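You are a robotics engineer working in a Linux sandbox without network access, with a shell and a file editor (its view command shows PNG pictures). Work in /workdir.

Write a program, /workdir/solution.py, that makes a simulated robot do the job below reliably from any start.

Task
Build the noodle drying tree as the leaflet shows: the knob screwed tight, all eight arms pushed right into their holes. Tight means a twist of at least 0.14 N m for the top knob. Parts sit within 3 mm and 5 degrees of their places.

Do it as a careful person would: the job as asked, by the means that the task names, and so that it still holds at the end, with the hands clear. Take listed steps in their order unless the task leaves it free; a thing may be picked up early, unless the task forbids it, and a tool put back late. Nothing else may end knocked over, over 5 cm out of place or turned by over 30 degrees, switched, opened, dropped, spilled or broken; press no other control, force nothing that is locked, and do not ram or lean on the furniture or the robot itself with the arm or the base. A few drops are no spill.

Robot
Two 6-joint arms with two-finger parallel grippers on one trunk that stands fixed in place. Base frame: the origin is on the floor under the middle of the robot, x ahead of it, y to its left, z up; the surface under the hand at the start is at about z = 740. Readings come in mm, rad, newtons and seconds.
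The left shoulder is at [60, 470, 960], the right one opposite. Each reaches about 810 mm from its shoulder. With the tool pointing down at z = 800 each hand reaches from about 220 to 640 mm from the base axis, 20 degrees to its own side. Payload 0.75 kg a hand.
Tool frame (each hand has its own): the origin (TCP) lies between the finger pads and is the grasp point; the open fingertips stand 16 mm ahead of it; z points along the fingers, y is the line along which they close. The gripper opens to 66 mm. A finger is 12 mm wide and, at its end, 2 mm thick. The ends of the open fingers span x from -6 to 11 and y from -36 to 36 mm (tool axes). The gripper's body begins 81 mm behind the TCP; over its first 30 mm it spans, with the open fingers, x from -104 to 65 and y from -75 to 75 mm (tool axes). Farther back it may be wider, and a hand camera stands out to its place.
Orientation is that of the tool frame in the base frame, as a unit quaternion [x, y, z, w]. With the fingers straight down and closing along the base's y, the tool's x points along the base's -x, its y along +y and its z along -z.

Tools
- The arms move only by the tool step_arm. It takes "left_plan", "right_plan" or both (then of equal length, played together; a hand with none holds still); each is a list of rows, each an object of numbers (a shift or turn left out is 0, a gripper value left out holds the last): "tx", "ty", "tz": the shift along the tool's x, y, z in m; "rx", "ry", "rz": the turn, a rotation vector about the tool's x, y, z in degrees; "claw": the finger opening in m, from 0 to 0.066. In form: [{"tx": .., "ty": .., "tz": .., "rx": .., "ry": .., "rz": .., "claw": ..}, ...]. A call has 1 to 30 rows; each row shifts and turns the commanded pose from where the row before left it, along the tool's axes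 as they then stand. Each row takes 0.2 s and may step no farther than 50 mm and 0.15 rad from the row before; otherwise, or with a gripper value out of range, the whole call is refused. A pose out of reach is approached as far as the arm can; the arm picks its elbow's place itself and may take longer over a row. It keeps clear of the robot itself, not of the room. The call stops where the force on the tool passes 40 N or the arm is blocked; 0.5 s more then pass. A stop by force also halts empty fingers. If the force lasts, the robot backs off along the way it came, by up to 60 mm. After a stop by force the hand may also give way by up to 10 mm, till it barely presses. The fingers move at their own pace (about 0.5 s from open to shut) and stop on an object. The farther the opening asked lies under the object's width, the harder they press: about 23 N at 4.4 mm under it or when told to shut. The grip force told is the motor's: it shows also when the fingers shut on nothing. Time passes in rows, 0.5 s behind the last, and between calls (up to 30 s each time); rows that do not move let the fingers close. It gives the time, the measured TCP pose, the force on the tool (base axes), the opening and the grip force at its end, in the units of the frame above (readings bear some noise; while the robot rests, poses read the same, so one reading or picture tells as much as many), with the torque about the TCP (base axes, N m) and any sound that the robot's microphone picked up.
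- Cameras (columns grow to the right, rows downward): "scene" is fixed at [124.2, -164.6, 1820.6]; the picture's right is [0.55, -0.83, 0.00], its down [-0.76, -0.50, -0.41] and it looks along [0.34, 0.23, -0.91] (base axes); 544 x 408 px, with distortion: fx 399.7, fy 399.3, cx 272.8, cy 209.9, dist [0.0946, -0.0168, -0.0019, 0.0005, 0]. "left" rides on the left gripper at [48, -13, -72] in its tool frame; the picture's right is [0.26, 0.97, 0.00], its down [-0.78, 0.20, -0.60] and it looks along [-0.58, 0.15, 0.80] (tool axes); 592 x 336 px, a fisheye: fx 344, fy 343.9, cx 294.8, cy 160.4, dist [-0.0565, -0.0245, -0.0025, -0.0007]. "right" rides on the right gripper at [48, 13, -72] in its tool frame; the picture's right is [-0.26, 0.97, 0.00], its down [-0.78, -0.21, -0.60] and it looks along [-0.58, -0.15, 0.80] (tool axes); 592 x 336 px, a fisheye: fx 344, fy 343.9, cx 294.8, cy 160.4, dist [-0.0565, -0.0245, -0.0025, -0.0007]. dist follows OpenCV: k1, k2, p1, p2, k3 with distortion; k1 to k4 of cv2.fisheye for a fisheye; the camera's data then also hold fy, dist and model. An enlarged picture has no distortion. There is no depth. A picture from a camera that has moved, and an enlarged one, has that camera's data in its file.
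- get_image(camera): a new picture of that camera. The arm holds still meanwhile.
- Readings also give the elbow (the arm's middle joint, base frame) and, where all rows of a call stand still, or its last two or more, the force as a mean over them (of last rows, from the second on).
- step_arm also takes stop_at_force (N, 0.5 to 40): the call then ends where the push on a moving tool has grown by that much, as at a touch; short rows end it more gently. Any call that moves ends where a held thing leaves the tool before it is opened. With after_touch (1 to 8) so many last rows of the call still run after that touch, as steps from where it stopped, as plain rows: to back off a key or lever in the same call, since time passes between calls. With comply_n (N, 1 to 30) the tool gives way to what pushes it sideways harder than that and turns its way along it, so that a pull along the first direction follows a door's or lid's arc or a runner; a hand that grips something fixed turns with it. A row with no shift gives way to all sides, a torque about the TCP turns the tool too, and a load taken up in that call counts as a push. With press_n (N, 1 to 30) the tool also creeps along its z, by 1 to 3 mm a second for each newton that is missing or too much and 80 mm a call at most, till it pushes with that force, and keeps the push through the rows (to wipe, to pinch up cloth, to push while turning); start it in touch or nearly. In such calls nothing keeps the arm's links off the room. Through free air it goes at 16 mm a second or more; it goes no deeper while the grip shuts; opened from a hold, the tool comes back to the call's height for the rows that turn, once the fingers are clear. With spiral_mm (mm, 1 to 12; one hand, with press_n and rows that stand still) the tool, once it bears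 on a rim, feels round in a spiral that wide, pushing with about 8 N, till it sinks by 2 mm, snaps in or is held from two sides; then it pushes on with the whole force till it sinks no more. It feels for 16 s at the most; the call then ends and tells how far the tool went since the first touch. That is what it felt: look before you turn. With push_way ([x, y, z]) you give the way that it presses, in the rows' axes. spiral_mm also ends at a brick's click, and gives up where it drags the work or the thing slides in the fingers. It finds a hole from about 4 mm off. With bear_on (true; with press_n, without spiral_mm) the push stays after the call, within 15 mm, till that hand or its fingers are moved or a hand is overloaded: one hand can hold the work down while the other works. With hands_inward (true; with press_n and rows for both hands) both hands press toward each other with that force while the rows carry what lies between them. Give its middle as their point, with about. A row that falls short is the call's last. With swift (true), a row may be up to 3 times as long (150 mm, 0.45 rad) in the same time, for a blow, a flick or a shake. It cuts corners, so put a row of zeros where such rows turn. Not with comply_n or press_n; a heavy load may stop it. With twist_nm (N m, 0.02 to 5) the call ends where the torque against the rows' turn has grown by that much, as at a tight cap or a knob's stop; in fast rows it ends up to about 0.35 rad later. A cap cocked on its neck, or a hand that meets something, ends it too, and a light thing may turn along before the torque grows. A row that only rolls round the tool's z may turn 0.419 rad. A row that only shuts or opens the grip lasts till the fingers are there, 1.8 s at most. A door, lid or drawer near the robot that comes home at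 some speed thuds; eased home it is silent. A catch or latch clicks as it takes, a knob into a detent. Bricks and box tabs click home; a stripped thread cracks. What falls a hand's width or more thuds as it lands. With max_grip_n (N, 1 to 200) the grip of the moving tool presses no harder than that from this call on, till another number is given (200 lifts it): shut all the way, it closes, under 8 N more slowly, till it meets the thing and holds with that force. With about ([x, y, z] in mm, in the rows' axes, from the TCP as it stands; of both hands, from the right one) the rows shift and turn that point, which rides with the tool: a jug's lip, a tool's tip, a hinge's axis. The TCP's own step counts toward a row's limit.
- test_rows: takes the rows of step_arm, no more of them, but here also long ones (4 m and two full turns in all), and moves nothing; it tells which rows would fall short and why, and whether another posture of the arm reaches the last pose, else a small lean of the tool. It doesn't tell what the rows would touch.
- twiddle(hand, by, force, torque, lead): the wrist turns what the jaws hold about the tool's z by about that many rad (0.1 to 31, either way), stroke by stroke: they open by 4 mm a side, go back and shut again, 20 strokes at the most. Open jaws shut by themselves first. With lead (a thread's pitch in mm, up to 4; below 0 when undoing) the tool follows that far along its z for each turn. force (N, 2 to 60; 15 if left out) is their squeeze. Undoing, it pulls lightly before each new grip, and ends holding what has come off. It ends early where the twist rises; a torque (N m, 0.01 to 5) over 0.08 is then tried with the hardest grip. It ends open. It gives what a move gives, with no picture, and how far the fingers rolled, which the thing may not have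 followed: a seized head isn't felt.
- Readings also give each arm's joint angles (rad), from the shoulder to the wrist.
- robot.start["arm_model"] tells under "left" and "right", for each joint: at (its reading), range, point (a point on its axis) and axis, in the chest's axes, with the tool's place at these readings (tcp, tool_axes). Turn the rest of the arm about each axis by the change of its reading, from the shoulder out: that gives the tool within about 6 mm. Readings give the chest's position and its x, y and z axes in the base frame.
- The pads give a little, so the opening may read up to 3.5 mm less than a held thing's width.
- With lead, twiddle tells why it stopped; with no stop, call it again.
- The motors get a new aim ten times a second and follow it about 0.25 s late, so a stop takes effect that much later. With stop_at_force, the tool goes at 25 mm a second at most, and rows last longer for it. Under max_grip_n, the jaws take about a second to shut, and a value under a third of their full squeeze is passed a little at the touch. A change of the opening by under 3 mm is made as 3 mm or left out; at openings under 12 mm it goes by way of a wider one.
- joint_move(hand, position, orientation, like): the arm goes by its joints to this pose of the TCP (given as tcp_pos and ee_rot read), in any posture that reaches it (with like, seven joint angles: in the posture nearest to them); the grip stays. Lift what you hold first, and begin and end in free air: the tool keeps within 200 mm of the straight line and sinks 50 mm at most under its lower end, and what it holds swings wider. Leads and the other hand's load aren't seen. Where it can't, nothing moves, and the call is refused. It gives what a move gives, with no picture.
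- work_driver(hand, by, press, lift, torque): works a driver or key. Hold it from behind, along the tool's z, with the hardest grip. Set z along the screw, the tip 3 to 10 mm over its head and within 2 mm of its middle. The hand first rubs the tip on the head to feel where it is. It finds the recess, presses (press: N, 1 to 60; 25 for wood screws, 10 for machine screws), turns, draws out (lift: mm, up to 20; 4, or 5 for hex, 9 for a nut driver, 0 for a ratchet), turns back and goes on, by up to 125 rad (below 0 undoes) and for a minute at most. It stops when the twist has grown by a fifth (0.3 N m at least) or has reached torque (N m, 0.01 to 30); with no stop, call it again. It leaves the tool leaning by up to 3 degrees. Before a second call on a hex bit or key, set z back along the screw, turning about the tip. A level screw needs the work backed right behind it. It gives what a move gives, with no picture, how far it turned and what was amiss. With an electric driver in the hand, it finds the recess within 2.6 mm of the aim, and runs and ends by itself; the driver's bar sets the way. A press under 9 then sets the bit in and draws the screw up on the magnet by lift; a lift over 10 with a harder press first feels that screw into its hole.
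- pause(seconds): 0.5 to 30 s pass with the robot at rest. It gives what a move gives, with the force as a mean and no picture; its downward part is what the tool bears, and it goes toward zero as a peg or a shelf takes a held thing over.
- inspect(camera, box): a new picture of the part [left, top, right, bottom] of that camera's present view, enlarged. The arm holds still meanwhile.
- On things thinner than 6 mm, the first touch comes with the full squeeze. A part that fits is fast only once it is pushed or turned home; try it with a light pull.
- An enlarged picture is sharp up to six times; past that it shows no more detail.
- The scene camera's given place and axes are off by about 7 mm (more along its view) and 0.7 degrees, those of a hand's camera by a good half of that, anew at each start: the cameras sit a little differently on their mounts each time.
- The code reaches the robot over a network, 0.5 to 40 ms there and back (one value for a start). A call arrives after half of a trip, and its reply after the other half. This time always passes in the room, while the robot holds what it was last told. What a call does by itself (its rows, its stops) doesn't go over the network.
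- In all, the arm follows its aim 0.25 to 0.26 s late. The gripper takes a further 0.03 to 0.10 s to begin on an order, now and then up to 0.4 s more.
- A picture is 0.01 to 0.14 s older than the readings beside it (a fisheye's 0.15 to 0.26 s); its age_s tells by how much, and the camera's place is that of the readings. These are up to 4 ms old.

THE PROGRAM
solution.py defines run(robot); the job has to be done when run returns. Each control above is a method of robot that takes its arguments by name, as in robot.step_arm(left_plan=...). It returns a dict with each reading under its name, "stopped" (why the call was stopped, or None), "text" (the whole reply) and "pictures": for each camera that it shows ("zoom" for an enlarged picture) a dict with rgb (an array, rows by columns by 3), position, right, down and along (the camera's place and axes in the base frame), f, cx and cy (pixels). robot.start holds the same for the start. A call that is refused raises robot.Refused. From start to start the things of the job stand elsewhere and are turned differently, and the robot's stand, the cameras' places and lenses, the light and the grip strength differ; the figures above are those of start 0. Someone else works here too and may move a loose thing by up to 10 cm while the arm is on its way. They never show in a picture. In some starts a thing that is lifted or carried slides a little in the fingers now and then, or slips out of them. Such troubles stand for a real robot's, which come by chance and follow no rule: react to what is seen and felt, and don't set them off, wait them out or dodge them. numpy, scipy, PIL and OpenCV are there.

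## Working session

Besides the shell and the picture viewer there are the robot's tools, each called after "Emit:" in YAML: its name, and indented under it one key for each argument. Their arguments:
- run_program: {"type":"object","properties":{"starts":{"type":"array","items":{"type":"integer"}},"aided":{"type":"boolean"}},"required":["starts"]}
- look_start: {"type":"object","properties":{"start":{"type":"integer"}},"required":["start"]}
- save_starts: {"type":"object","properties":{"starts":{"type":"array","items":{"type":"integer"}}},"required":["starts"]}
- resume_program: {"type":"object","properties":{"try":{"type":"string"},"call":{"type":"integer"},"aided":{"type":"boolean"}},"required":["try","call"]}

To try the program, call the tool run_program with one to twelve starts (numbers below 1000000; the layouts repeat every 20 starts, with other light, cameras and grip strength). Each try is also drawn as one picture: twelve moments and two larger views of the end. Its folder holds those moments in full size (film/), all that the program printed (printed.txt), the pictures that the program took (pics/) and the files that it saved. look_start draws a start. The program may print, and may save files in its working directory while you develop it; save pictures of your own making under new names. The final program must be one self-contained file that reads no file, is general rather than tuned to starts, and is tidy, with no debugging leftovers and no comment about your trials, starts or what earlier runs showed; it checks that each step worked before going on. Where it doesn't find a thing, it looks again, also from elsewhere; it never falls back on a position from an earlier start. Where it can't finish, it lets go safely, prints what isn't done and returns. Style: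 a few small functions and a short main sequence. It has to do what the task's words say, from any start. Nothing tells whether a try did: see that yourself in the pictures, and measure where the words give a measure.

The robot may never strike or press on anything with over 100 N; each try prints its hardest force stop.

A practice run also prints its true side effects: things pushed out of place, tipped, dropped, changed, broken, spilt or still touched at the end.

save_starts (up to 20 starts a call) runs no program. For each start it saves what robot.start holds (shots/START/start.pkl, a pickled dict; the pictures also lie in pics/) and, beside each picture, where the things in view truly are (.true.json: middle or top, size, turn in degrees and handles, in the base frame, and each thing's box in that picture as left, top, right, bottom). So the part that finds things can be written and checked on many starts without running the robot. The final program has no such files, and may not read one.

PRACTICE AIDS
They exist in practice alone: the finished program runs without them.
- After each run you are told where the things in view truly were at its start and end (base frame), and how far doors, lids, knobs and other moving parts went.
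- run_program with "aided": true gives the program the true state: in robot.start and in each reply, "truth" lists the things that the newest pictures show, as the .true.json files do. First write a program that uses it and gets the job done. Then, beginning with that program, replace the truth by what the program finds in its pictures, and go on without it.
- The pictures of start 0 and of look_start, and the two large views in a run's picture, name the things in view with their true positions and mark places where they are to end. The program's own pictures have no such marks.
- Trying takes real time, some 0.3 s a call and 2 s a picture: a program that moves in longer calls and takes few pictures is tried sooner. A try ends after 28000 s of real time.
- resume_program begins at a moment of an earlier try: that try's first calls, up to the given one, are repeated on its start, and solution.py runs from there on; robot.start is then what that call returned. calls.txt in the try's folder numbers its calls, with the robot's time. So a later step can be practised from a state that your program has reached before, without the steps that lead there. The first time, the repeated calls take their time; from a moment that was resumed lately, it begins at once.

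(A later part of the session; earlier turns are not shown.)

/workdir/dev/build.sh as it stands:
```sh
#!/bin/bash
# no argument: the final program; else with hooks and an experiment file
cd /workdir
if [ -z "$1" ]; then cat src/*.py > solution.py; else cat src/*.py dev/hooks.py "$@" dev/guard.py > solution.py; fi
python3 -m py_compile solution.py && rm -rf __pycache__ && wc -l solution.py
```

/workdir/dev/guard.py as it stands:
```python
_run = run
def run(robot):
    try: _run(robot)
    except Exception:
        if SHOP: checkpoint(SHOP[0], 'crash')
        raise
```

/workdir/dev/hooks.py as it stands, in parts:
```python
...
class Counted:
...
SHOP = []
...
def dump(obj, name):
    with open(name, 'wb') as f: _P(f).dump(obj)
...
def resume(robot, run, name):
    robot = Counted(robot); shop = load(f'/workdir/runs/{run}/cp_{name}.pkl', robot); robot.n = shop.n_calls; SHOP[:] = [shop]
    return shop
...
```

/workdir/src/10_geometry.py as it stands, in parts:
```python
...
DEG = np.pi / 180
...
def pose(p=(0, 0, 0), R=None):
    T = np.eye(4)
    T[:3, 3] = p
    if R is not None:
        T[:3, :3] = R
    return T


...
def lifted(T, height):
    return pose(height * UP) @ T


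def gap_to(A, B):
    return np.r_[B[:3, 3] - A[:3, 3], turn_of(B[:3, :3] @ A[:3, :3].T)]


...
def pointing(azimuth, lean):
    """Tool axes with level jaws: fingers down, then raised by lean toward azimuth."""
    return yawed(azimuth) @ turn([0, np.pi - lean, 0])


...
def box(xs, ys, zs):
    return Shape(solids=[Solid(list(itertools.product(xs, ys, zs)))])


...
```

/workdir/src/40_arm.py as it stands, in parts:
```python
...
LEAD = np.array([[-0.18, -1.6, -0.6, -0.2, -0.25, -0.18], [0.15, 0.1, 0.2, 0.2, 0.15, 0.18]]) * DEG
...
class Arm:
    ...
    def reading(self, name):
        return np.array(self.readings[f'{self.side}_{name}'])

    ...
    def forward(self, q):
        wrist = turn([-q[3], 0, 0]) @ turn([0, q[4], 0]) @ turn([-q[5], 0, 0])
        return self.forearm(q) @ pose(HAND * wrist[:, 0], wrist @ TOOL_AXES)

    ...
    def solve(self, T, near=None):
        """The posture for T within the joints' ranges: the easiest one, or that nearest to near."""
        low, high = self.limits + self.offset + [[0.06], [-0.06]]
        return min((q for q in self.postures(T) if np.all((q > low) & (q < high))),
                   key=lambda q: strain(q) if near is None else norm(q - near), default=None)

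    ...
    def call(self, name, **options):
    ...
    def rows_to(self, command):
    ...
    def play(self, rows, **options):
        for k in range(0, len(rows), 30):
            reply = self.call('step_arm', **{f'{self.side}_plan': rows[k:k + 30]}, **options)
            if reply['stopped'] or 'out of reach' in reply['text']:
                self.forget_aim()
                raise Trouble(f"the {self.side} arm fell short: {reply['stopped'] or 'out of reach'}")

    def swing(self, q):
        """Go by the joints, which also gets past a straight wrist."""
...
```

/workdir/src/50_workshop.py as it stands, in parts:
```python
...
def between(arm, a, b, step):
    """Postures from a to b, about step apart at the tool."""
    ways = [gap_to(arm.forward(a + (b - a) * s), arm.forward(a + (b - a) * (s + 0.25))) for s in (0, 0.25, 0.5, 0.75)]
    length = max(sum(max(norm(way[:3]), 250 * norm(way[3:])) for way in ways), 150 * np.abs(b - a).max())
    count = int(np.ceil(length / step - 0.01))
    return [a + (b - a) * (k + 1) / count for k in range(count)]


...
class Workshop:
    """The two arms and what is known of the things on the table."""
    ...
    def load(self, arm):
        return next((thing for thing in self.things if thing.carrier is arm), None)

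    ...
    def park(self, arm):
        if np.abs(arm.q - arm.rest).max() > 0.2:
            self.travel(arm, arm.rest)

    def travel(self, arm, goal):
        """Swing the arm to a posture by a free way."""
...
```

```bash
cd /workdir && grep -v "fit " runs/037_start7/printed.txt | head -24 | cut -c1-170; sed -n '/^58[0-9] /,$p' runs/037_start7/moves.txt | cut -c1-190 | head -90
```

```text
[516 t1064 c4] locate knob [511.7  179.91 762.71] z[0. 0. 1.] yaw -0.0  | TRUE knob [505.0, 176.0, 762.0] y38.0 t0 [748.0, 777.0]
[516 t1064 c4] take knob left lean 35 h 9 open 46 at [511.7  179.91 762.71]
     gap 27.8 miss [0.58 0.   1.06] [-0.43  0.06  0.16]
[556 t1147 c7] seated knob False [0.   0.   7.37]  | TRUE post [364.0, -58.0, 863.0] y-123.0 t0 [748.0, 977.0] | TRUE knob [364.0, -59.0, 990.0] y-66.0 t0 [976.0, 1005.0]
[556 t1147 c7] take knob right lean 0 h 10 open 46 at [370.61 -54.93 991.37]
     gap 28.8 miss [-1.45 -0.    4.72] [-0.09  0.09  0.04]
   end   q5 -2.61 gap 28.8 in hand [ 1.   -0.55  5.65] 0.68 world [370.37 -52.96 991.43]  | TRUE knob [365.0, -55.0, 991.0] y141.0 t1 [976.0, 1006.0]
   start q5 2.58 gap 28.7 in hand [ 2.37 -0.73  5.2 ] 0.63 world [369.27 -55.08 990.55]  | TRUE knob [364.0, -57.0, 990.0] y143.0 t0 [975.0, 1004.0]
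   end   q5 -2.61 gap 28.7 in hand [ 3.04 -1.15  5.99] 0.63 world [366.19 -52.97 990.58]  | TRUE knob [361.0, -55.0, 990.0] y-155.0 t1 [975.0, 1005.0]
   start q5 2.58 gap 28.1 in hand [ 0.52 -0.79  8.87] 0.59 world [368.39 -53.97 989.79]  | TRUE knob [363.0, -56.0, 989.0] y-154.0 t0 [975.0, 1004.0]
   end   q5 -2.61 gap 27.7 in hand [ 0.89 -0.99  9.48] 0.63 world [367.3  -53.21 990.21]  | TRUE knob [362.0, -55.0, 990.0] y-95.0 t1 [975.0, 1004.0]
   start q5 2.58 gap 28.2 in hand [ 0.5  -0.91  8.77] 0.61 world [368.01 -53.01 988.87]  | TRUE knob [363.0, -55.0, 988.0] y-94.0 t0 [974.0, 1003.0]
   end   q5 -2.61 gap 27.7 in hand [ 1.52 -0.73  9.62] 0.60 world [366.99 -51.71 987.89]  | TRUE knob [362.0, -54.0, 987.0] y-24.0 t1 [972.0, 1002.0]
   start q5 2.58 gap 28.4 in hand [ 0.15 -0.87  7.65] 0.59 world [368.53 -54.03 987.82]  | TRUE knob [363.0, -56.0, 987.0] y-23.0 t0 [973.0, 1002.0]
   end   q5 -2.61 gap 27.7 in hand [ 0.54 -0.76  8.48] 0.68 world [369.23 -54.14 988.15]  | TRUE knob [364.0, -56.0, 987.0] y47.0 t0 [973.0, 1002.0]
   start q5 2.58 gap 28.4 in hand [-0.53 -0.73  7.51] 0.58 world [368.28 -53.46 987.32]  | TRUE knob [363.0, -56.0, 987.0] y48.0 t0 [972.0, 1001.0]
   end   q5 -2.61 gap 27.7 in hand [-0.3  -1.05  8.  ] 0.68 world [368.99 -54.39 986.95]  | TRUE knob [364.0, -56.0, 986.0] y118.0 t0 [972.0, 1001.0]
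   start q5 2.57 gap 28.3 in hand [-0.8  -0.62 14.97] 0.56 world [367.89 -52.72 986.26]  | TRUE knob [363.0, -55.0, 986.0] y120.0 t1 [971.0, 1000.0]
   end   q5 -2.61 gap 27.5 in hand [ 0.49 -0.86 15.55] 0.62 world [370.05 -53.29 985.7 ]  | TRUE knob [365.0, -55.0, 985.0] y-170.0 t1 [970.0, 1000.0]
   start q5 2.57 gap 28.6 in hand [-0.78 -0.84  7.93] 0.58 world [368.45 -52.8  985.55]  | TRUE knob [363.0, -55.0, 985.0] y-169.0 t0 [970.0, 999.0]
     tighten -2.014 [ 0.23  0.05 -0.04] 27.7 [369.98 -53.93 993.69]  | TRUE knob [364.0, -57.0, 984.0] y-64.0 t0 [970.0, 999.0]
     tighten -2.053 [-0.11 -0.01  0.07] 27.7 [369.98 -53.93 993.61]  | TRUE knob [364.0, -57.0, 984.0] y-66.0 t0 [970.0, 999.0]
     tighten -2.094 [-0.29  0.12  0.05] 27.7 [370.19 -53.83 993.52]  | TRUE knob [364.0, -57.0, 984.0] y-68.0 t0 [970.0, 999.0]
     tighten -2.117 [-0.09 -0.06  0.23] 27.7 [370.19 -53.83 993.52]  | TRUE knob [364.0, -57.0, 984.0] y-69.0 t0 [970.0, 999.0]
582 l seat_part>park>travel len 603.2 miss [ 0.8 -5.   4. ] 1.5 dq [ 0.8  -1.42  0.4   0.25 -0.16 -0.09] F [5.1 6.5 4.3] gap 41.8
584 r roll -2.60 -> -2.60 None moved [-0.2  0.3 -0.2] F [4.8 6.8 1.1] M [-0.18 -0.03  0.09]
587 r set_gap 46 -> 45.8 moved [-0.3 -0.2  0.2] F [2.2 3.4 0.9]
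588 r roll 2.60 -> 2.58 None moved [ 0.2  0.5 -0.1] F [3.8 4.7 0.9] M [0.08 0.01 0.02]
591 r regrip>settle>glide len 2.3 miss [-0.7 -0.2 -0.8] 0.3 dq [ 0.05 -0.43  0.92 -0.26 -0.71 -0.  ] F [16.2 21.1  4.9] gap 45.8
592 r regrip>settle>glide len 1.1 miss [ 0.3  0.7 -1.2] 0.2 dq [-0.02  0.03  0.18 -0.01 -0.37  0.07] F [-13.5 -19.1  -7.9] gap 45.8
593 r regrip>settle>glide len 1.4 miss [-0.1  0.8  1.9] 0.3 dq [-0.06 -0.11 -0.17 -0.02 -0.03 -0.06] F [-1.  -1.2 -3.5] gap 45.8
594 r regrip>settle>glide len 2.1 miss [-1.1 -0.9 -3. ] 0.7 dq [-0.05  0.2   0.23  0.02  0.22 -0.06] F [-3.6 -5.   0.1] gap 45.8
596 r set_gap 0 -> 28.7 moved [0.1 0.1 0.2] F [3.  3.4 0.3]
600 r roll -2.60 -> -2.60 None moved [-0.2  0.6  0.7] F [-4.3 -5.3 -0.5] M [ 0.35 -0.17  0.06]
603 r set_gap 46 -> 45.7 moved [-0.2 -0.2  0.3] F [-4.3 -4.9 -5.9]
604 r roll 2.60 -> 2.57 None moved [ 0.   0.  -0.7] F [-1.9 -2.7 -3.4] M [ 0.25 -0.12 -0.02]
607 r regrip>settle>glide len 3.0 miss [-0.8 -0.1  0.5] 0.1 dq [-0.04 -0.06  0.01 -0.08  0.13 -0.14] F [-14.8 -19.8  -8.3] gap 45.7
609 r set_gap 0 -> 28.1 moved [0.  0.3 0.1] F [-4.8 -8.5  0. ]
613 r roll -2.60 -> -2.61 None moved [0.1 0.6 0.9] F [5.8 6.6 3.2] M [-0.14  0.26  0.01]
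616 r set_gap 46 -> 45.7 moved [-0.   0.2  0.2] F [-2.1 -3.3 -3.2]
617 r roll 2.60 -> 2.58 None moved [-0.3 -0.1  0.2] F [-0.3  0.6 -0.7] M [ 0.04 -0.1  -0.02]
620 r regrip>settle>glide len 3.0 miss [-0.7  0.9  1.3] 0.3 dq [-0.14 -0.13 -0.02  0.07 -0.1  -0.16] F [ 8.  11.7  7.4] gap 45.7
621 r regrip>settle>glide len 1.7 miss [ 0.6 -0.2 -2.3] 0.2 dq [ 0.06  0.15  0.17  0.01 -0.17  0.03] F [-10.5 -13.6  -3.8] gap 45.7
622 r regrip>settle>glide len 2.3 miss [-0.5  0.1  1.3] 0.1 dq [-0.01 -0.12 -0.04 -0.08  0.08 -0.04] F [ 4.8  5.3 -2.6] gap 45.7
623 r regrip>settle>glide len 1.4 miss [-0.6  1.  -0.3] 0.2 dq [-0.05  0.13 -0.17 -0.16  0.04 -0.09] F [ -8.8 -12.4  -4.3] gap 45.7
625 r set_gap 0 -> 28.2 moved [-0.  -0.   0.1] F [3.4 3.8 1.5]
629 r roll -2.60 -> -2.61 None moved [-0.2  0.8 -0.2] F [13.3 16.6  8.6] M [-0.25  0.33  0.04]
632 r set_gap 46 -> 45.7 moved [-0.2 -0.3  0.3] F [-7.4 -9.  -7.7]
633 r roll 2.60 -> 2.57 None moved [ 0.5 -0.1  0.4] F [ -7.8 -10.8  -6.3] M [ 0.19 -0.24  0.01]
636 r regrip>settle>glide len 2.7 miss [-1.2  0.5  0.3] 0.2 dq [-0.14  0.09 -0.22  0.    0.29 -0.15] F [14.8 19.9  5.9] gap 45.7
637 r regrip>settle>glide len 1.3 miss [-0.2 -0.3 -0.6] 0.2 dq [-0.    0.04  0.05  0.01  0.08 -0.14] F [14.8 20.9  6.5] gap 45.7
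639 r set_gap 0 -> 28.4 moved [ 0.1 -0.  -0. ] F [11.  14.7  5.4]
643 r roll -2.60 -> -2.61 None moved [1.2 0.1 1.1] F [5.5 7.5 2.8] M [-0.18 -0.06  0.04]
646 r set_gap 46 -> 45.7 moved [-0.2 -0.1  0.2] F [-3.1 -4.3 -3.9]
647 r roll 2.60 -> 2.57 None moved [ 0.1 -0.2  0.1] F [ 0.7  1.  -0.9] M [ 0.2  -0.02 -0.02]
650 r regrip>settle>glide len 1.7 miss [ 0.2 -0.3  1.1] 0.0 dq [ 0.04  0.   -0.22 -0.    0.22  0.04] F [3.8 3.7 1.1] gap 45.7
651 r regrip>settle>glide len 1.2 miss [-0.5  0.1  0.1] 0.0 dq [-0.05 -0.05  0.06 -0.01 -0.   -0.06] F [ 9.3 12.2  7.2] gap 45.7
653 r set_gap 0 -> 28.4 moved [ 0.1 -0.   0.1] F [0.7 2.1 0.1]
657 r roll -2.60 -> -2.61 None moved [ 1.  -0.2  0. ] F [2.1 3.5 0.5] M [-0.06 -0.17  0.06]
660 r set_gap 46 -> 45.7 moved [-0.3 -0.1  0.2] F [-3.9 -7.3 -5.1]
661 r roll 2.60 -> 2.57 None moved [0.  0.3 0.5] F [-2.5 -2.4 -2.9] M [0.13 0.   0.01]
664 r regrip>settle>glide len 1.7 miss [0.8 0.8 1.4] 0.0 dq [ 0.02  0.35 -0.87 -0.    0.52  0.01] F [11.1 14.8  4.8] gap 45.7
665 r regrip>settle>glide len 1.8 miss [ 0.9  0.6 -1.6] 0.3 dq [ 0.05 -0.06  0.41 -0.02 -0.67  0.01] F [14.7 20.8  6.1] gap 45.7
666 r regrip>settle>glide len 1.9 miss [-0.3  0.4 -1.7] 0.1 dq [-0.02  0.1   0.16 -0.08 -0.18 -0.06] F [-10.2 -17.1  -7.3] gap 45.7
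667 r regrip>settle>glide len 1.8 miss [-0.6  0.7  6.1] 0.7 dq [-0.03 -0.46 -0.36 -0.19  0.18 -0.05] F [ 7.5 11.1  0.9] gap 45.7
669 r set_gap 0 -> 28.3 moved [-0.  -0.   0.2] F [-0.6 -1.6 -0.6]
673 r roll -2.60 -> -2.61 None moved [ 1.5 -1.2  0.3] F [6.6 8.2 3.2] M [-0.28  0.07  0.06]
676 r set_gap 46 -> 46.6 moved [-0.2  0.1  0.1] F [ 0.   0.  -1.6]
677 r roll 2.60 -> 2.57 None moved [-1.3  0.5  0. ] F [3.8 5.4 1.9] M [-0.08 -0.03  0.01]
680 r regrip>settle>glide len 7.7 miss [ 0.   0.4 -3. ] 0.3 dq [ 0.01  0.28  0.09 -0.07 -0.13  0.05] F [15.2 20.   6.2] gap 46.6
681 r regrip>settle>glide len 3.1 miss [0.  0.5 1.6] 0.1 dq [-0.    0.23 -0.7  -0.08  0.55 -0.07] F [-3.2 -3.8 -8.1] gap 46.6
682 r regrip>settle>glide len 1.7 miss [-0.2  0.   1.5] 0.2 dq [ 0.05 -0.15 -0.03 -0.17  0.02 -0.04] F [15.4 20.6  7. ] gap 46.6
683 r regrip>settle>glide len 1.5 miss [-0.4  0.1  0.7] 0.2 dq [-0.04 -0.18  0.17 -0.01 -0.16 -0.12] F [ -8.1 -11.7  -3.2] gap 46.6
685 r set_gap 0 -> 28.6 moved [ 0.3 -0.1 -0.7] F [12.1 17.2 10.1]
689 r roll -2.60 -> -2.00 stopped in row 21 (right hand): the torque grew by the amount asked; the commanded pose is now the measured one moved [-0.4 -0.5  0.2] F [3.4 5.7 3.3] M [-0.31  0.1
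690 r roll -2.03 -> -2.01 None moved [ 0.1 -0.  -0. ] F [-3.3 -4.8 -0.4] M [ 0.22  0.05 -0.01]
692 r roll -2.07 -> -2.05 None moved [ 0.   0.  -0.1] F [-0.1  0.3  1.1] M [-0.1   0.01  0.03]
694 r roll -2.11 -> -2.09 None moved [0.1 0.1 0. ] F [3.5 4.7 2.5] M [-0.31  0.14  0.05]
696 r roll -2.15 -> -2.12 None moved [ 0. -0. -0.] F [0.2 0.5 0.6] M [-0.1  -0.01  0.24]
698 r roll -2.19 -> -2.15 None moved [-0. -0. -0.] F [-0.2 -1.7  0. ] M [-0.14 -0.06  0.31]
700 r roll -2.14 -> -2.13 None moved [-0.1  0.1  0. ] F [2.3 2.3 1.8] M [-0.26  0.06 -0.04]
702 r set_gap 42 -> 41.8 moved [0.3 0.3 0. ] F [ 8.3 11.6  2.8]
703 r seat_part>let_go>glide len 24.0 miss [0.9 0.3 0.4] 1.2 dq [ 0.06 -0.25  0.37 -0.01 -0.59  1.2 ] F [-10.6 -12.3  -8.6] gap 41.8
704 r is_seated>watch>travel len 121.5 miss [ 2.6 -2.7 10.7] 2.0 dq [ 1.13 -1.11 -0.42 -1.56  0.61  3.1 ] F [ 1.4  0.5 -6.4] gap 41.8
707 r clear_hands>park>travel len 485.0 miss [16.2 -2.2 -1.1] 1.8 dq [-1.03  2.72 -1.69 -1.21 -1.24  0.67] F [-0.3 -0.6 -5.8] gap 41.8
```

```bash
cd /workdir; cat > /tmp/q4.py <<'EOF'
import pickle,sys,numpy as np
np.set_printoptions(precision=2,suppress=True,linewidth=200)
R=[]
with open(sys.argv[1],'rb') as f:
    while True:
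        try: R.append(pickle.load(f))
        except EOFError: break
D=180/np.pi
for r in R:
    if r['side']=='right' and 556<r['n']<690:
        print(r['n'], r['names'][0][:6], 'want',(r['path'][-1]-r['q0'])[[1,2,4]]*D,'went',(r['q']-r['q0'])[[1,2,4]]*D,'cmd-q',(r['command']-r['q'])[[1,2,4]]*D, 'cmd-q0',(r['command']-r['q0'])[[1,2,4]]*D)
EOF
python3 /tmp/q4.py runs/037_start7/leads.pkl
```

```text
558 pick want [ 47.94 -73.68  57.96] went [ 49.27 -75.14  58.8 ] cmd-q [-1.43  0.76 -0.5 ] cmd-q0 [ 47.84 -74.38  58.3 ]
561 pick want [-2.    2.91 -1.61] went [-1.07  3.09 -2.05] cmd-q [-3.13  0.54 -0.2 ] cmd-q0 [-4.2   3.63 -2.25]
562 take want [-0.93 -0.18  0.44] went [-0.16 -0.82  0.42] cmd-q [-3.43  0.4  -0.11] cmd-q0 [-3.59 -0.42  0.32]
563 take want [-0.77  0.64  0.02] went [-0.27  0.09  0.22] cmd-q [-3.62  1.09 -0.36] cmd-q0 [-3.89  1.19 -0.13]
564 take want [-0.5   0.55 -0.2 ] went [-0.4   0.08  0.06] cmd-q [-3.67  1.47 -0.46] cmd-q0 [-4.08  1.55 -0.4 ]
565 take want [-0.1   0.47 -0.26] went [-0.07  0.11 -0.03] cmd-q [-3.7   1.83 -0.69] cmd-q0 [-3.77  1.93 -0.73]
566 take want [-0.03  0.37 -0.23] went [-0.1   1.14 -0.62] cmd-q [-2.05  1.05 -0.3 ] cmd-q0 [-2.15  2.19 -0.92]
567 pick want [-1.15  6.4  -5.55] went [-0.89  5.51 -4.47] cmd-q [-3.96  2.25 -1.38] cmd-q0 [-4.85  7.76 -5.84]
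568 take want [-0.26  0.88 -1.08] went [-0.63  1.25 -0.98] cmd-q [-3.59  1.47 -0.85] cmd-q0 [-4.23  2.71 -1.83]
569 take want [ 0.37 -0.36 -0.1 ] went [ 0.54  0.21 -0.64] cmd-q [-0.73 -0.35  0.07] cmd-q0 [-0.19 -0.15 -0.58]
591 regrip want [-0.54  0.73 -0.18] went [-0.98  1.64 -0.9 ] cmd-q [-3.16  0.55 -0.14] cmd-q0 [-4.13  2.19 -1.04]
592 regrip want [ 0.43 -0.92  0.71] went [ 0.46 -0.73  0.34] cmd-q [-0.76 -0.43  0.27] cmd-q0 [-0.3  -1.16  0.61]
593 regrip want [-0.03 -0.18  0.37] went [-0.14 -0.36  0.34] cmd-q [-1.85 -0.25  0.3 ] cmd-q0 [-1.98 -0.61  0.64]
594 regrip want [0.11 0.17 0.03] went [0.31 0.41 0.26] cmd-q [-0.96  0.77 -0.27] cmd-q0 [-0.65  1.18 -0.01]
607 regrip want [ 0.74 -1.58  0.83] went [ 0.68 -1.57  0.97] cmd-q [-0.89 -0.26  0.17] cmd-q0 [-0.21 -1.83  1.13]
620 regrip want [-0.04  0.59 -0.56] went [-0.17  0.58 -0.65] cmd-q [-1.89  0.79 -0.3 ] cmd-q0 [-2.06  1.37 -0.95]
621 regrip want [0.13 0.02 0.1 ] went [ 0.28  0.19 -0.07] cmd-q [-1.04  0.09  0.1 ] cmd-q0 [-0.76  0.28  0.03]
622 regrip want [-0.15 -0.17  0.17] went [-0.27 -0.21  0.25] cmd-q [-3.04 -0.22  0.09] cmd-q0 [-3.31 -0.43  0.33]
623 regrip want [ 0.12  0.04 -0.08] went [ 0.25 -0.12 -0.04] cmd-q [-1.17  0.45 -0.14] cmd-q0 [-0.93  0.33 -0.18]
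636 regrip want [-0.05  0.58 -0.53] went [ 0.04  0.36 -0.24] cmd-q [-3.13  1.01 -0.59] cmd-q0 [-3.09  1.37 -0.82]
637 regrip want [-0.09  0.22 -0.29] went [-0.05  0.26 -0.21] cmd-q [-3.17  0.96 -0.66] cmd-q0 [-3.22  1.22 -0.87]
650 regrip want [-0.01  0.28 -0.27] went [-0.01  0.06 -0.05] cmd-q [-2.17  1.18 -0.88] cmd-q0 [-2.19  1.24 -0.93]
651 regrip want [-0.    0.22 -0.22] went [-0.05  0.28 -0.22] cmd-q [-2.12  1.12 -0.88] cmd-q0 [-2.17  1.39 -1.1 ]
664 regrip want [-0.33  0.83 -0.5 ] went [ 0.02 -0.04  0.02] cmd-q [-3.52  1.99 -1.4 ] cmd-q0 [-3.5   1.95 -1.38]
665 regrip want [-0.35  0.87 -0.52] went [-0.41  1.28 -1.19] cmd-q [-3.46  1.17 -0.66] cmd-q0 [-3.87  2.45 -1.86]
666 regrip want [ 0.06 -0.41  0.67] went [ 0.16 -0.24  0.5 ] cmd-q [-1.27 -0.38  0.26] cmd-q0 [-1.12 -0.63  0.76]
667 regrip want [-0.1  -0.16  0.18] went [-0.56 -0.52  0.36] cmd-q [-3.   -0.03  0.08] cmd-q0 [-3.56 -0.55  0.44]
680 regrip want [-0.34  2.06 -1.72] went [-0.06  2.15 -1.85] cmd-q [-3.28  1.07 -0.75] cmd-q0 [-3.34  3.23 -2.6 ]
681 regrip want [-0.28 -0.09  0.13] went [-0.05 -0.79  0.68] cmd-q [-3.51  0.67 -0.47] cmd-q0 [-3.57 -0.12  0.21]
682 regrip want [-0.23  0.7  -0.55] went [-0.38  0.67 -0.53] cmd-q [-3.36  1.11 -0.77] cmd-q0 [-3.74  1.77 -1.3 ]
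683 regrip want [ 0.15  0.03 -0.02] went [-0.03  0.2  -0.18] cmd-q [-1.09  0.6  -0.42] cmd-q0 [-1.12  0.8  -0.6 ]
```

```bash
cd /workdir && cat > dev/x20.py <<'EOF'
def run(robot):
    shop = resume(robot, '037_start7', 9); arm = shop.right
    log = []
    def jac(q):
        T = arm.forward(q); return np.transpose([gap_to(T, arm.forward(q + 1e-5 * e)) / 1e-5 for e in np.eye(6)]) * np.r_[[1e-3] * 3, [1] * 3][:, None]
    def go(cmd, tag, hold=2):
        arm.play(arm.rows_to(cmd) + [{}] * hold)
        q = arm.q - arm.offset; tau = jac(arm.q).T @ np.r_[arm.reading('ft_force'), arm.reading('moment')]
        log.append((tag, cmd.copy(), q, tau, arm.readings['time_s']))
    T = pose(shop['knob'].at + [-40, -40, 10], pointing(0.8, 0.3))
    shop.travel(arm, arm.solve(lifted(T, 35)))
    print(arm.q)
    for j, span, step in (1, 1.9, 0.1), (2, 1.0, 0.07), (4, 0.6, 0.05), (0, 0.5, 0.04):
        mid = arm.q - arm.offset + arm.lead.mean(0); go(mid, 'mid')
        e = np.eye(6)[j] * DEG
        for sign in -1, 1:
            for s in np.r_[span * 0.3, np.arange(span * 0.5, span * 1.2, step)]: go(mid + sign * s * e, f'stair{j}')
        for k in range(4):
            for sign in -1, 1: go(mid + sign * span * e, f'jump{j}', 1)
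        for k in range(3):
            for sign in -1, 1: go(mid + sign * span * 0.85 * e, f'small{j}', 1); go(mid + sign * span * 0.85 * e, f'wait{j}', 5)
    pickle.dump(log, open('id.pkl', 'wb'))
EOF
dev/build.sh dev/x20.py
```

```text
1889 solution.py
```

Emit:
resume_program:
  try: "037_start7"
  call: 706
  aided: true

```text
start 7: the program ran to its end; ended at 1568 s after 177 calls; force stops 0; side effects: none; picture: runs/038_start7/film.png
truly, at the start (base frame, mm): weighted tree base middle [572.0, -11.0, 756.0], turned 144.0 degrees; square post middle [487.0, 390.0, 765.0], turned -90.0 degrees; long sleeve middle [367.0, 349.0, 798.0], turned 87.0 degrees; dark hub middle [431.0, 260.0, 760.0], turned 168.0 degrees; short sleeve middle [654.0, 261.0, 760.0], turned 123.0 degrees; red hub middle [383.0, 126.0, 759.0], turned 163.0 degrees; thick washer middle [513.0, 324.0, 752.0], turned -22.0 degrees; dowel arm middle [488.0, -175.0, 762.0], turned 1.0 degrees; dowel arm middle [489.0, -210.0, 762.0], turned 1.0 degrees; dowel arm middle [490.0, -245.0, 762.0], turned 1.0 degrees; dowel arm middle [490.0, -280.0, 762.0], turned 1.0 degrees; dowel arm middle [491.0, -315.0, 762.0], turned 1.0 degrees; dowel arm middle [491.0, -350.0, 762.0], turned 1.0 degrees; dowel arm middle [492.0, -385.0, 762.0], turned 1.0 degrees; dowel arm middle [492.0, -420.0, 762.0], turned 1.0 degrees; top knob middle [505.0, 176.0, 762.0], turned 38.0 degrees
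truly, at the end (base frame, mm): weighted tree base middle [363.0, -57.0, 756.0], turned 146.0 degrees; long sleeve middle [363.0, -57.0, 822.0], turned 97.0 degrees; dark hub middle [364.0, -57.0, 884.0], turned 145.0 degrees; short sleeve middle [364.0, -57.0, 916.0], turned 68.0 degrees; red hub middle [364.0, -56.0, 948.0], turned -125.0 degrees; thick washer middle [364.0, -56.0, 964.0], turned -17.0 degrees; dowel arm middle [486.0, -177.0, 762.0], turned 2.0 degrees; dowel arm middle [487.0, -212.0, 762.0], turned 2.0 degrees; dowel arm middle [488.0, -247.0, 762.0], turned 2.0 degrees; dowel arm middle [489.0, -282.0, 762.0], turned 2.0 degrees; dowel arm middle [490.0, -317.0, 762.0], turned 2.0 degrees; dowel arm middle [491.0, -352.0, 762.0], turned 2.0 degrees; dowel arm middle [492.0, -387.0, 762.0], turned 2.0 degrees; dowel arm middle [493.0, -422.0, 762.0], turned 2.0 degrees; top knob middle [364.0, -57.0, 984.0], turned -67.0 degrees; dowel board middle [489.0, -299.0, 751.0], turned -88.0 degrees
[-0.97  0.15  1.51  0.06  1.17 -0.16]
```

```bash
cd /workdir && cat > /tmp/q5.py <<'EOF'
import pickle,sys,numpy as np
np.set_printoptions(precision=2,suppress=True,linewidth=200)
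L=pickle.load(open(sys.argv[1],'rb')); D=180/np.pi
for tag,c,q,tau,t in L:
    if tag=='mid': c0,q0=c,q; print('mid',(c-q)*D,tau); continue
    j=int(tag[-1])
    if j in eval(sys.argv[2]): print(f'{tag} c {(c-q0)[j]*D:.2f} q {(q-q0)[j]*D:.2f} e {(c-q)[j]*D:.2f} tau {tau[j]:.2f} others', (q-q0)*D)
EOF
python3 /tmp/q5.py runs/038_start7/id.pkl '(1,2)'
```

```text
mid [-0.35  0.28 -0.37  0.29  0.24 -1.81] [-0.41 -1.17 -2.9  -0.04 -1.35 -0.02]
stair1 c -0.29 q -0.01 e -0.28 tau -0.64 others [ 0.   -0.01  0.03 -0.   -0.04  0.05]
stair1 c -0.67 q -0.05 e -0.62 tau 1.23 others [ 0.   -0.05  0.06 -0.   -0.02  0.05]
stair1 c -0.77 q -0.09 e -0.68 tau 0.20 others [ 0.02 -0.09  0.09  0.16 -0.05  0.03]
stair1 c -0.87 q -0.11 e -0.77 tau 1.58 others [ 0.01 -0.11  0.07  0.16 -0.01  0.02]
stair1 c -0.97 q -0.33 e -0.64 tau 0.71 others [-0.02 -0.33  0.13  0.02 -0.07  0.03]
stair1 c -1.07 q -0.30 e -0.77 tau 1.63 others [ 0.04 -0.3   0.04 -0.16  0.02  0.14]
stair1 c -1.17 q -0.32 e -0.86 tau 1.71 others [ 0.06 -0.32 -0.   -0.17  0.08  0.17]
stair1 c -1.27 q -0.33 e -0.94 tau 1.87 others [ 0.06 -0.33 -0.1  -0.17  0.19  0.18]
stair1 c -1.37 q -0.39 e -0.98 tau 2.17 others [ 0.07 -0.39 -0.07 -0.18  0.22  0.2 ]
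stair1 c -1.47 q -0.79 e -0.69 tau 0.03 others [ 0.07 -0.79  0.06 -0.15 -0.18  0.07]
stair1 c -1.57 q -0.84 e -0.73 tau 0.66 others [ 0.02 -0.84 -0.05 -0.14 -0.01  0.04]
stair1 c -1.67 q -0.87 e -0.81 tau 1.09 others [ 0.03 -0.87 -0.08 -0.15  0.04  0.05]
stair1 c -1.77 q -1.00 e -0.77 tau 1.24 others [ 0.1  -1.    0.04 -0.2  -0.11  0.13]
stair1 c -1.87 q -1.00 e -0.87 tau 1.46 others [ 0.1  -1.    0.01 -0.21 -0.08  0.13]
stair1 c -1.97 q -1.12 e -0.85 tau 1.41 others [ 0.1  -1.12  0.03 -0.15 -0.08  0.18]
stair1 c 0.85 q -0.36 e 1.21 tau -1.09 others [ 0.05 -0.36  0.03  0.05 -0.2  -0.01]
stair1 c 1.23 q 0.08 e 1.15 tau -0.47 others [ 0.1   0.08 -0.03 -0.05 -0.07  0.26]
stair1 c 1.33 q 0.09 e 1.24 tau -0.94 others [ 0.08  0.09 -0.01 -0.04 -0.11  0.24]
stair1 c 1.43 q 0.08 e 1.35 tau -2.00 others [ 0.09  0.08  0.06 -0.04 -0.17  0.24]
stair1 c 1.53 q 0.08 e 1.45 tau -1.60 others [ 0.04  0.08  0.08  0.1  -0.12  0.05]
stair1 c 1.63 q 0.73 e 0.90 tau 1.06 others [ 0.15  0.73 -0.05 -0.12  0.07  0.26]
stair1 c 1.73 q 0.75 e 0.98 tau 0.25 others [ 0.16  0.75 -0.08 -0.12  0.07  0.26]
stair1 c 1.83 q 0.76 e 1.07 tau -1.01 others [ 0.14  0.76 -0.07 -0.11  0.06  0.24]
stair1 c 1.93 q 0.79 e 1.14 tau -1.69 others [ 0.14  0.79 -0.06 -0.11  0.01  0.24]
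stair1 c 2.03 q 0.78 e 1.25 tau -1.56 others [ 0.12  0.78  0.05 -0.1  -0.08  0.2 ]
stair1 c 2.13 q 0.89 e 1.24 tau -1.43 others [-0.    0.89 -0.01  0.14  0.    0.02]
stair1 c 2.23 q 0.89 e 1.34 tau -1.71 others [-0.01  0.89  0.05  0.12 -0.05  0.12]
stair1 c 2.33 q 1.16 e 1.17 tau -2.05 others [-0.01  1.16  0.07  0.09 -0.24 -0.  ]
stair1 c 2.43 q 1.49 e 0.94 tau -0.83 others [-0.06  1.49  0.1   0.13  0.24 -0.1 ]
stair1 c 2.53 q 1.50 e 1.03 tau -0.72 others [-0.03  1.5   0.1   0.07  0.06  0.03]
jump1 c -1.62 q -0.94 e -0.68 tau 2.03 others [-0.   -0.94  0.19 -0.18  0.1   0.13]
jump1 c 2.18 q 1.01 e 1.17 tau -1.12 others [-0.02  1.01  0.11 -0.05  0.07 -0.  ]
jump1 c -1.62 q -1.23 e -0.39 tau 0.34 others [-0.03 -1.23  0.3   0.   -0.15 -0.05]
jump1 c 2.18 q 0.76 e 1.41 tau -1.88 others [-0.    0.76  0.13  0.07  0.09  0.05]
jump1 c -1.62 q -1.20 e -0.42 tau -0.51 others [-0.04 -1.2   0.32 -0.14 -0.17 -0.13]
jump1 c 2.18 q 0.95 e 1.23 tau -0.30 others [-0.02  0.95  0.23 -0.14 -0.06  0.  ]
jump1 c -1.62 q -1.02 e -0.60 tau 0.34 others [-0.05 -1.02  0.35 -0.01 -0.16 -0.08]
jump1 c 2.18 q 0.81 e 1.37 tau -2.04 others [-0.08  0.81  0.51  0.21 -0.68 -0.13]
small1 c -1.34 q -0.65 e -0.69 tau 1.25 others [ 0.01 -0.65  0.6  -0.07 -0.69 -0.06]
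wait1 c -1.34 q -0.69 e -0.65 tau 1.31 others [ 0.03 -0.69  0.59 -0.08 -0.65 -0.04]
small1 c 1.89 q 0.94 e 0.95 tau 1.01 others [ 0.02  0.94  0.49  0.02 -0.36  0.03]
wait1 c 1.89 q 1.00 e 0.90 tau 0.42 others [ 0.01  1.    0.38  0.02 -0.3   0.02]
small1 c -1.34 q -0.88 e -0.46 tau -0.06 others [-0.04 -0.88  0.5   0.08 -0.39 -0.01]
wait1 c -1.34 q -0.93 e -0.41 tau -0.03 others [-0.06 -0.93  0.55  0.09 -0.41  0.02]
small1 c 1.89 q 0.62 e 1.28 tau -0.06 others [-0.01  0.62  0.43 -0.06 -0.28  0.04]
wait1 c 1.89 q 0.63 e 1.27 tau -0.47 others [ 0.    0.63  0.43 -0.06 -0.3   0.05]
small1 c -1.34 q -0.68 e -0.65 tau 1.97 others [-0.01 -0.68  0.54 -0.1  -0.34 -0.05]
wait1 c -1.34 q -0.68 e -0.65 tau 1.84 others [ 0.   -0.68  0.44 -0.1  -0.25 -0.03]
small1 c 1.89 q 0.77 e 1.13 tau 0.72 others [-0.01  0.77  0.48  0.24 -0.3   0.06]
wait1 c 1.89 q 0.82 e 1.08 tau 0.16 others [-0.04  0.82  0.42  0.25 -0.28  0.04]
mid [-0.45  0.29 -0.41  0.43  0.5  -1.83] [-0.01 -1.57 -2.99  0.11 -1.23 -0.01]
stair2 c -0.71 q -0.04 e -0.67 tau 1.76 others [-0.01  0.01 -0.04  0.    0.02 -0.01]
stair2 c -0.91 q -0.13 e -0.78 tau 3.62 others [-0.02  0.04 -0.13  0.    0.09 -0.01]
stair2 c -0.98 q -0.19 e -0.78 tau 3.95 others [-0.01  0.04 -0.19 -0.    0.15  0.  ]
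stair2 c -1.05 q -0.26 e -0.79 tau 4.48 others [-0.01  0.03 -0.26 -0.01  0.22  0.01]
stair2 c -1.12 q -0.40 e -0.72 tau 0.95 others [-0.07  0.   -0.4   0.09  0.04 -0.02]
stair2 c -1.19 q -0.47 e -0.72 tau 0.93 others [-0.07  0.03 -0.47  0.09  0.08 -0.02]
stair2 c -1.26 q -0.45 e -0.80 tau 0.79 others [-0.03  0.   -0.45 -0.02  0.02  0.05]
stair2 c -1.33 q -0.52 e -0.81 tau 1.70 others [-0.02  0.02 -0.52 -0.03  0.07  0.06]
stair2 c -1.40 q -0.62 e -0.77 tau 2.29 others [-0.03  0.03 -0.62 -0.03  0.17  0.06]
stair2 c -1.47 q -0.62 e -0.84 tau 3.74 others [-0.07  0.   -0.62  0.06  0.1  -0.11]
stair2 c -1.54 q -0.77 e -0.77 tau 3.31 others [-0.08  0.06 -0.77  0.06  0.2  -0.11]
stair2 c -0.11 q 0.10 e -0.20 tau -3.60 others [-0.04 -0.    0.1   0.1  -0.04  0.09]
stair2 c 0.09 q 0.51 e -0.42 tau -3.26 others [-0.04 -0.05  0.51  0.15 -0.25  0.04]
stair2 c 0.16 q 0.44 e -0.28 tau -0.05 others [-0.03 -0.01  0.44  0.19 -0.05 -0.  ]
stair2 c 0.23 q 0.49 e -0.26 tau -1.77 others [-0.04 -0.03  0.49  0.19 -0.08 -0.01]
stair2 c 0.30 q 0.55 e -0.25 tau -3.09 others [-0.1  -0.02  0.55  0.32 -0.08 -0.11]
stair2 c 0.37 q 0.75 e -0.37 tau -3.71 others [-0.07 -0.09  0.75  0.23 -0.13  0.09]
stair2 c 0.44 q 0.83 e -0.38 tau -3.13 others [-0.08 -0.12  0.83  0.23 -0.18  0.07]
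stair2 c 0.51 q 0.92 e -0.40 tau -3.39 others [-0.1  -0.09  0.92  0.2  -0.18 -0.1 ]
stair2 c 0.58 q 0.91 e -0.32 tau -3.17 others [-0.07 -0.07  0.91  0.12 -0.1  -0.04]
stair2 c 0.65 q 0.79 e -0.13 tau -3.00 others [-0.08  0.01  0.79  0.31  0.06  0.01]
stair2 c 0.72 q 0.89 e -0.17 tau -3.46 others [-0.09 -0.04  0.89  0.32  0.   -0.  ]
jump2 c -1.41 q -0.21 e -1.20 tau 4.31 others [-0.05  0.01 -0.21  0.05  0.09  0.1 ]
jump2 c 0.59 q 0.48 e 0.12 tau -3.38 others [-0.12 -0.02  0.48  0.15  0.03 -0.07]
jump2 c -1.41 q -0.34 e -1.06 tau 4.36 others [-0.11 -0.05 -0.34  0.26 -0.01  0.05]
jump2 c 0.59 q 1.02 e -0.43 tau -3.75 others [-0.09 -0.07  1.02  0.16 -0.05  0.03]
jump2 c -1.41 q -0.18 e -1.22 tau 4.04 others [-0.11 -0.09 -0.18  0.11 -0.09 -0.08]
jump2 c 0.59 q 0.62 e -0.02 tau -3.01 others [-0.09 -0.09  0.62  0.04 -0.1  -0.02]
jump2 c -1.41 q -0.73 e -0.67 tau 4.41 others [-0.07 -0.06 -0.73  0.1   0.18  0.  ]
jump2 c 0.59 q 0.83 e -0.23 tau -3.68 others [-0.05 -0.07  0.83  0.1  -0.02  0.09]
small2 c -1.26 q -0.25 e -1.01 tau 4.58 others [-0.05 -0.08 -0.25  0.18  0.03  0.08]
wait2 c -1.26 q -0.44 e -0.81 tau 3.32 others [-0.05 -0.02 -0.44  0.17  0.17  0.09]
small2 c 0.44 q 0.52 e -0.08 tau -2.76 others [-0.02 -0.11  0.52  0.21  0.11  0.17]
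wait2 c 0.44 q 0.58 e -0.14 tau -2.91 others [-0.06 -0.07  0.58  0.26  0.17  0.12]
small2 c -1.26 q -0.62 e -0.63 tau 4.43 others [-0.06 -0.03 -0.62 -0.02  0.23  0.04]
wait2 c -1.26 q -0.69 e -0.57 tau 2.92 others [-0.07 -0.03 -0.69  0.04  0.2   0.02]
small2 c 0.44 q 0.75 e -0.31 tau -2.78 others [-0.07 -0.11  0.75  0.18 -0.   -0.04]
wait2 c 0.44 q 0.76 e -0.31 tau -2.06 others [-0.04 -0.09  0.76  0.11  0.06  0.01]
small2 c -1.26 q -0.23 e -1.02 tau 4.19 others [-0.06 -0.1  -0.23  0.28  0.09  0.05]
wait2 c -1.26 q -0.34 e -0.91 tau 3.17 others [-0.09 -0.1  -0.34  0.35  0.09  0.05]
small2 c 0.44 q 0.64 e -0.19 tau -3.30 others [-0.04 -0.07  0.64  0.19  0.23  0.1 ]
wait2 c 0.44 q 0.79 e -0.34 tau -3.01 others [-0.05 -0.11  0.79  0.2   0.12  0.08]
mid [-0.41  0.25 -0.43  0.38  0.41 -1.83] [-0.35 -1.38 -3.17 -0.04 -1.44 -0.04]
mid [-0.43  0.28 -0.38  0.33  0.15 -1.65] [-0.29  0.03  0.24 -0.06  0.4  -0.01]
```

```bash
cd /workdir && cat > dev/x21.py <<'EOF'
def run(robot):
    shop = Workshop(Counted(robot)); arm = shop.left; SHOP[:] = [shop]
    shop.keep_out = [(box((150, 1100), (-600, 750), (740, 870)) + box((600, 1100), (-600, 750), (870, 1020)), np.eye(4))]
    shop.park(shop.right)
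    span = np.array([0.8, 2.8, 1.6, 1.0, 1.0, 1.0]) * DEG
    def band(tag):
        mid, E = arm.command.copy(), []
        for sign in -1, 1, -1, 1:
            arm.play(arm.rows_to(mid + sign * span * 0.5) + arm.rows_to(mid + sign * span * 0.8) + arm.rows_to(mid + sign * span) + [{}] * 2)
            E.append((arm.command - arm.q) / DEG)
        E = np.array(E); arm.play(arm.rows_to(mid))
        print(f'{tag:8s} centre', E.mean(0), 'half', (E[1::2] - E[::2]).mean(0) / 2, 'q', arm.q[:3])
    band('start')
    print(arm.call('step_arm', left_plan=[{'tx': 0.002}, {'tx': -0.002}])['text'])
    Q = [arm.solve(pose(p, pointing(a, l))) for p, a, l in (((350, 300, 950), -0.3, 0.3), ((450, 50, 950), -0.8, 0.8), ((300, 450, 1000), 0, 0.2), ((500, 0, 1000), -0.8, 1.2))]
    for q in Q:
        arm.lead = LEAD * 0
        arm.swing(q); print('   after swing e', (arm.command - arm.q) / DEG); band('swing')
    for q in Q * 2:
        arm.play([r for p in between(arm, arm.command, q, 25) for r in arm.rows_to(p)]); band('rows')
    print(arm.call('joint_move', hand='left', position=arm.reading('tcp_pos').tolist(), orientation=arm.reading('ee_rot').tolist())['text'])
EOF
dev/build.sh dev/x21.py
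```

```text
1888 solution.py
```

Emit:
run_program:
  starts: [7]
  aided: true

```text
start 7: the program ran to its end; ended at 138 s after 80 calls; force stops 0; side effects: none; picture: runs/039_start7/film.png
truly, at the start (base frame, mm): weighted tree base middle [572.0, -11.0, 756.0], turned 144.0 degrees; square post middle [487.0, 390.0, 765.0], turned -90.0 degrees; long sleeve middle [367.0, 349.0, 798.0], turned 87.0 degrees; dark hub middle [431.0, 260.0, 760.0], turned 168.0 degrees; short sleeve middle [654.0, 261.0, 760.0], turned 123.0 degrees; red hub middle [383.0, 126.0, 759.0], turned 163.0 degrees; thick washer middle [513.0, 324.0, 752.0], turned -22.0 degrees; dowel arm middle [488.0, -175.0, 762.0], turned 1.0 degrees; dowel arm middle [489.0, -210.0, 762.0], turned 1.0 degrees; dowel arm middle [490.0, -245.0, 762.0], turned 1.0 degrees; dowel arm middle [490.0, -280.0, 762.0], turned 1.0 degrees; dowel arm middle [491.0, -315.0, 762.0], turned 1.0 degrees; dowel arm middle [491.0, -350.0, 762.0], turned 1.0 degrees; dowel arm middle [492.0, -385.0, 762.0], turned 1.0 degrees; dowel arm middle [492.0, -420.0, 762.0], turned 1.0 degrees; top knob middle [505.0, 176.0, 762.0], turned 38.0 degrees
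truly, at the end (base frame, mm): weighted tree base middle [572.0, -11.0, 756.0], turned 144.0 degrees; square post middle [487.0, 390.0, 765.0], turned -90.0 degrees; long sleeve middle [367.0, 349.0, 798.0], turned 87.0 degrees; dark hub middle [431.0, 260.0, 760.0], turned 168.0 degrees; short sleeve middle [654.0, 261.0, 760.0], turned 123.0 degrees; red hub middle [383.0, 126.0, 759.0], turned 163.0 degrees; thick washer middle [513.0, 324.0, 752.0], turned -22.0 degrees; dowel arm middle [488.0, -175.0, 762.0], turned 1.0 degrees; dowel arm middle [489.0, -210.0, 762.0], turned 1.0 degrees; dowel arm middle [490.0, -245.0, 762.0], turned 1.0 degrees; dowel arm middle [490.0, -280.0, 762.0], turned 1.0 degrees; dowel arm middle [491.0, -315.0, 762.0], turned 1.0 degrees; dowel arm middle [491.0, -350.0, 762.0], turned 1.0 degrees; dowel arm middle [492.0, -385.0, 762.0], turned 1.0 degrees; dowel arm middle [492.0, -420.0, 762.0], turned 1.0 degrees; top knob middle [505.0, 176.0, 762.0], turned 38.0 degrees
right_elbow: [-12.8, -407.2, 1250.0]
left joints allow a turn about the tool's z of: [3.665, -2.269]
chest position: [-0.1, -0.0, 959.9]
chest axes: [[1.0, 0.0, 0.0], [0.0, 1.0, 0.0], [0.0, 0.0, 1.0]]
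   after swing e [-0.17 -1.61  0.21 -0.14 -0.42 -0.25]
swing    centre [ 0.1  -0.73 -0.31 -0.02 -0.11  0.05] half [0.07 0.79 0.3  0.06 0.28 0.02] q [ 0.59 -0.15  2.19]
   after swing e [ 0.13 -0.24 -0.73  0.14 -0.82 -0.25]
swing    centre [-0.   -1.37 -0.44 -0.02 -0.12  0.  ] half [ 0.06  1.05  0.31  0.18  0.27 -0.19] q [0.83 0.4  1.68]
   after swing e [-0.15 -0.91 -0.04  0.08  0.5   0.16]
swing    centre [ 0.07 -0.41 -0.48  0.05 -0.01  0.  ] half [0.13 0.67 0.33 0.12 0.19 0.32] q [ 0.1  -0.49  2.28]
   after swing e [ 0.26 -0.27 -0.9   6.12 -0.58 -6.15]
swing    centre [ 0.03 -1.41 -0.45  1.01 -0.27 -1.03] half [ 0.07  1.15  0.34 -0.79  0.24  0.71] q [0.83 0.51 1.57]
rows     centre [ 0.02 -0.82 -0.37 -0.12 -0.01  0.15] half [0.16 0.78 0.27 0.04 0.36 0.15] q [ 0.58 -0.14  2.19]
rows     centre [-0.02 -1.29 -0.58  0.16 -0.02 -0.05] half [ 0.05  1.03  0.37  0.17  0.2  -0.05] q [0.83 0.4  1.68]
rows     centre [ 0.2  -0.51 -0.33 -0.03 -0.07  0.05] half [0.12 0.41 0.45 0.11 0.15 0.26] q [ 0.1  -0.49  2.28]
rows     centre [ 0.04 -1.4  -0.54  1.47 -0.01 -1.36] half [ 0.16  1.17  0.34  0.79  0.13 -0.78] q [0.83 0.5  1.58]
rows     centre [ 0.05 -0.66 -0.56  0.06  0.08  0.03] half [ 0.23  0.75  0.24 -0.08  0.33  0.28] q [ 0.58 -0.16  2.2 ]
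rows     centre [ 0.01 -1.36 -0.41  0.21 -0.06 -0.08] half [0.11 1.08 0.36 0.11 0.18 0.04] q [0.83 0.39 1.69]
rows     centre [ 0.03 -0.45 -0.58  0.18  0.24 -0.04] half [0.11 0.48 0.46 0.08 0.21 0.12] q [ 0.09 -0.49  2.28]
rows     centre [ 0.03 -1.36 -0.71 -0.06 -0.04  0.2 ] half [ 0.11  1.12  0.31 -0.42  0.38  0.4 ] q [0.82 0.5  1.57]
time_s: 137.8
left_tcp_pos: [497.4, 3.0, 960.4]
left_ee_rot: [0.332, 0.778, -0.208, 0.491]
left_ft_force: [2.7, -0.1, 3.4]
left_moment: [0.09, 0.09, -0.1]
left_finger_gap: 66.0
left_grip_force: 0.1
left_joint angles: [0.824, 0.508, 0.0, 1.573, 0.281, -0.065, -0.274]
left_elbow: [193.9, 325.1, 1193.0]
right_tcp_pos: [254.9, -632.0, 1027.8]
right_ee_rot: [0.341, 0.93, -0.037, 0.132]
right_ft_force: [-0.1, -0.8, -0.3]
right_moment: [0.04, 0.0, -0.03]
right_finger_gap: 66.0
right_grip_force: 0.0
right_joint angles: [-0.714, -0.525, 0.0, 2.194, 0.026, 1.201, -0.017]
right_elbow: [-14.9, -404.9, 1249.0]
chest position: [-0.1, -0.0, 959.9]
chest axes: [[1.0, 0.0, 0.0], [0.0, 1.0, 0.0], [0.0, 0.0, 1.0]]
```

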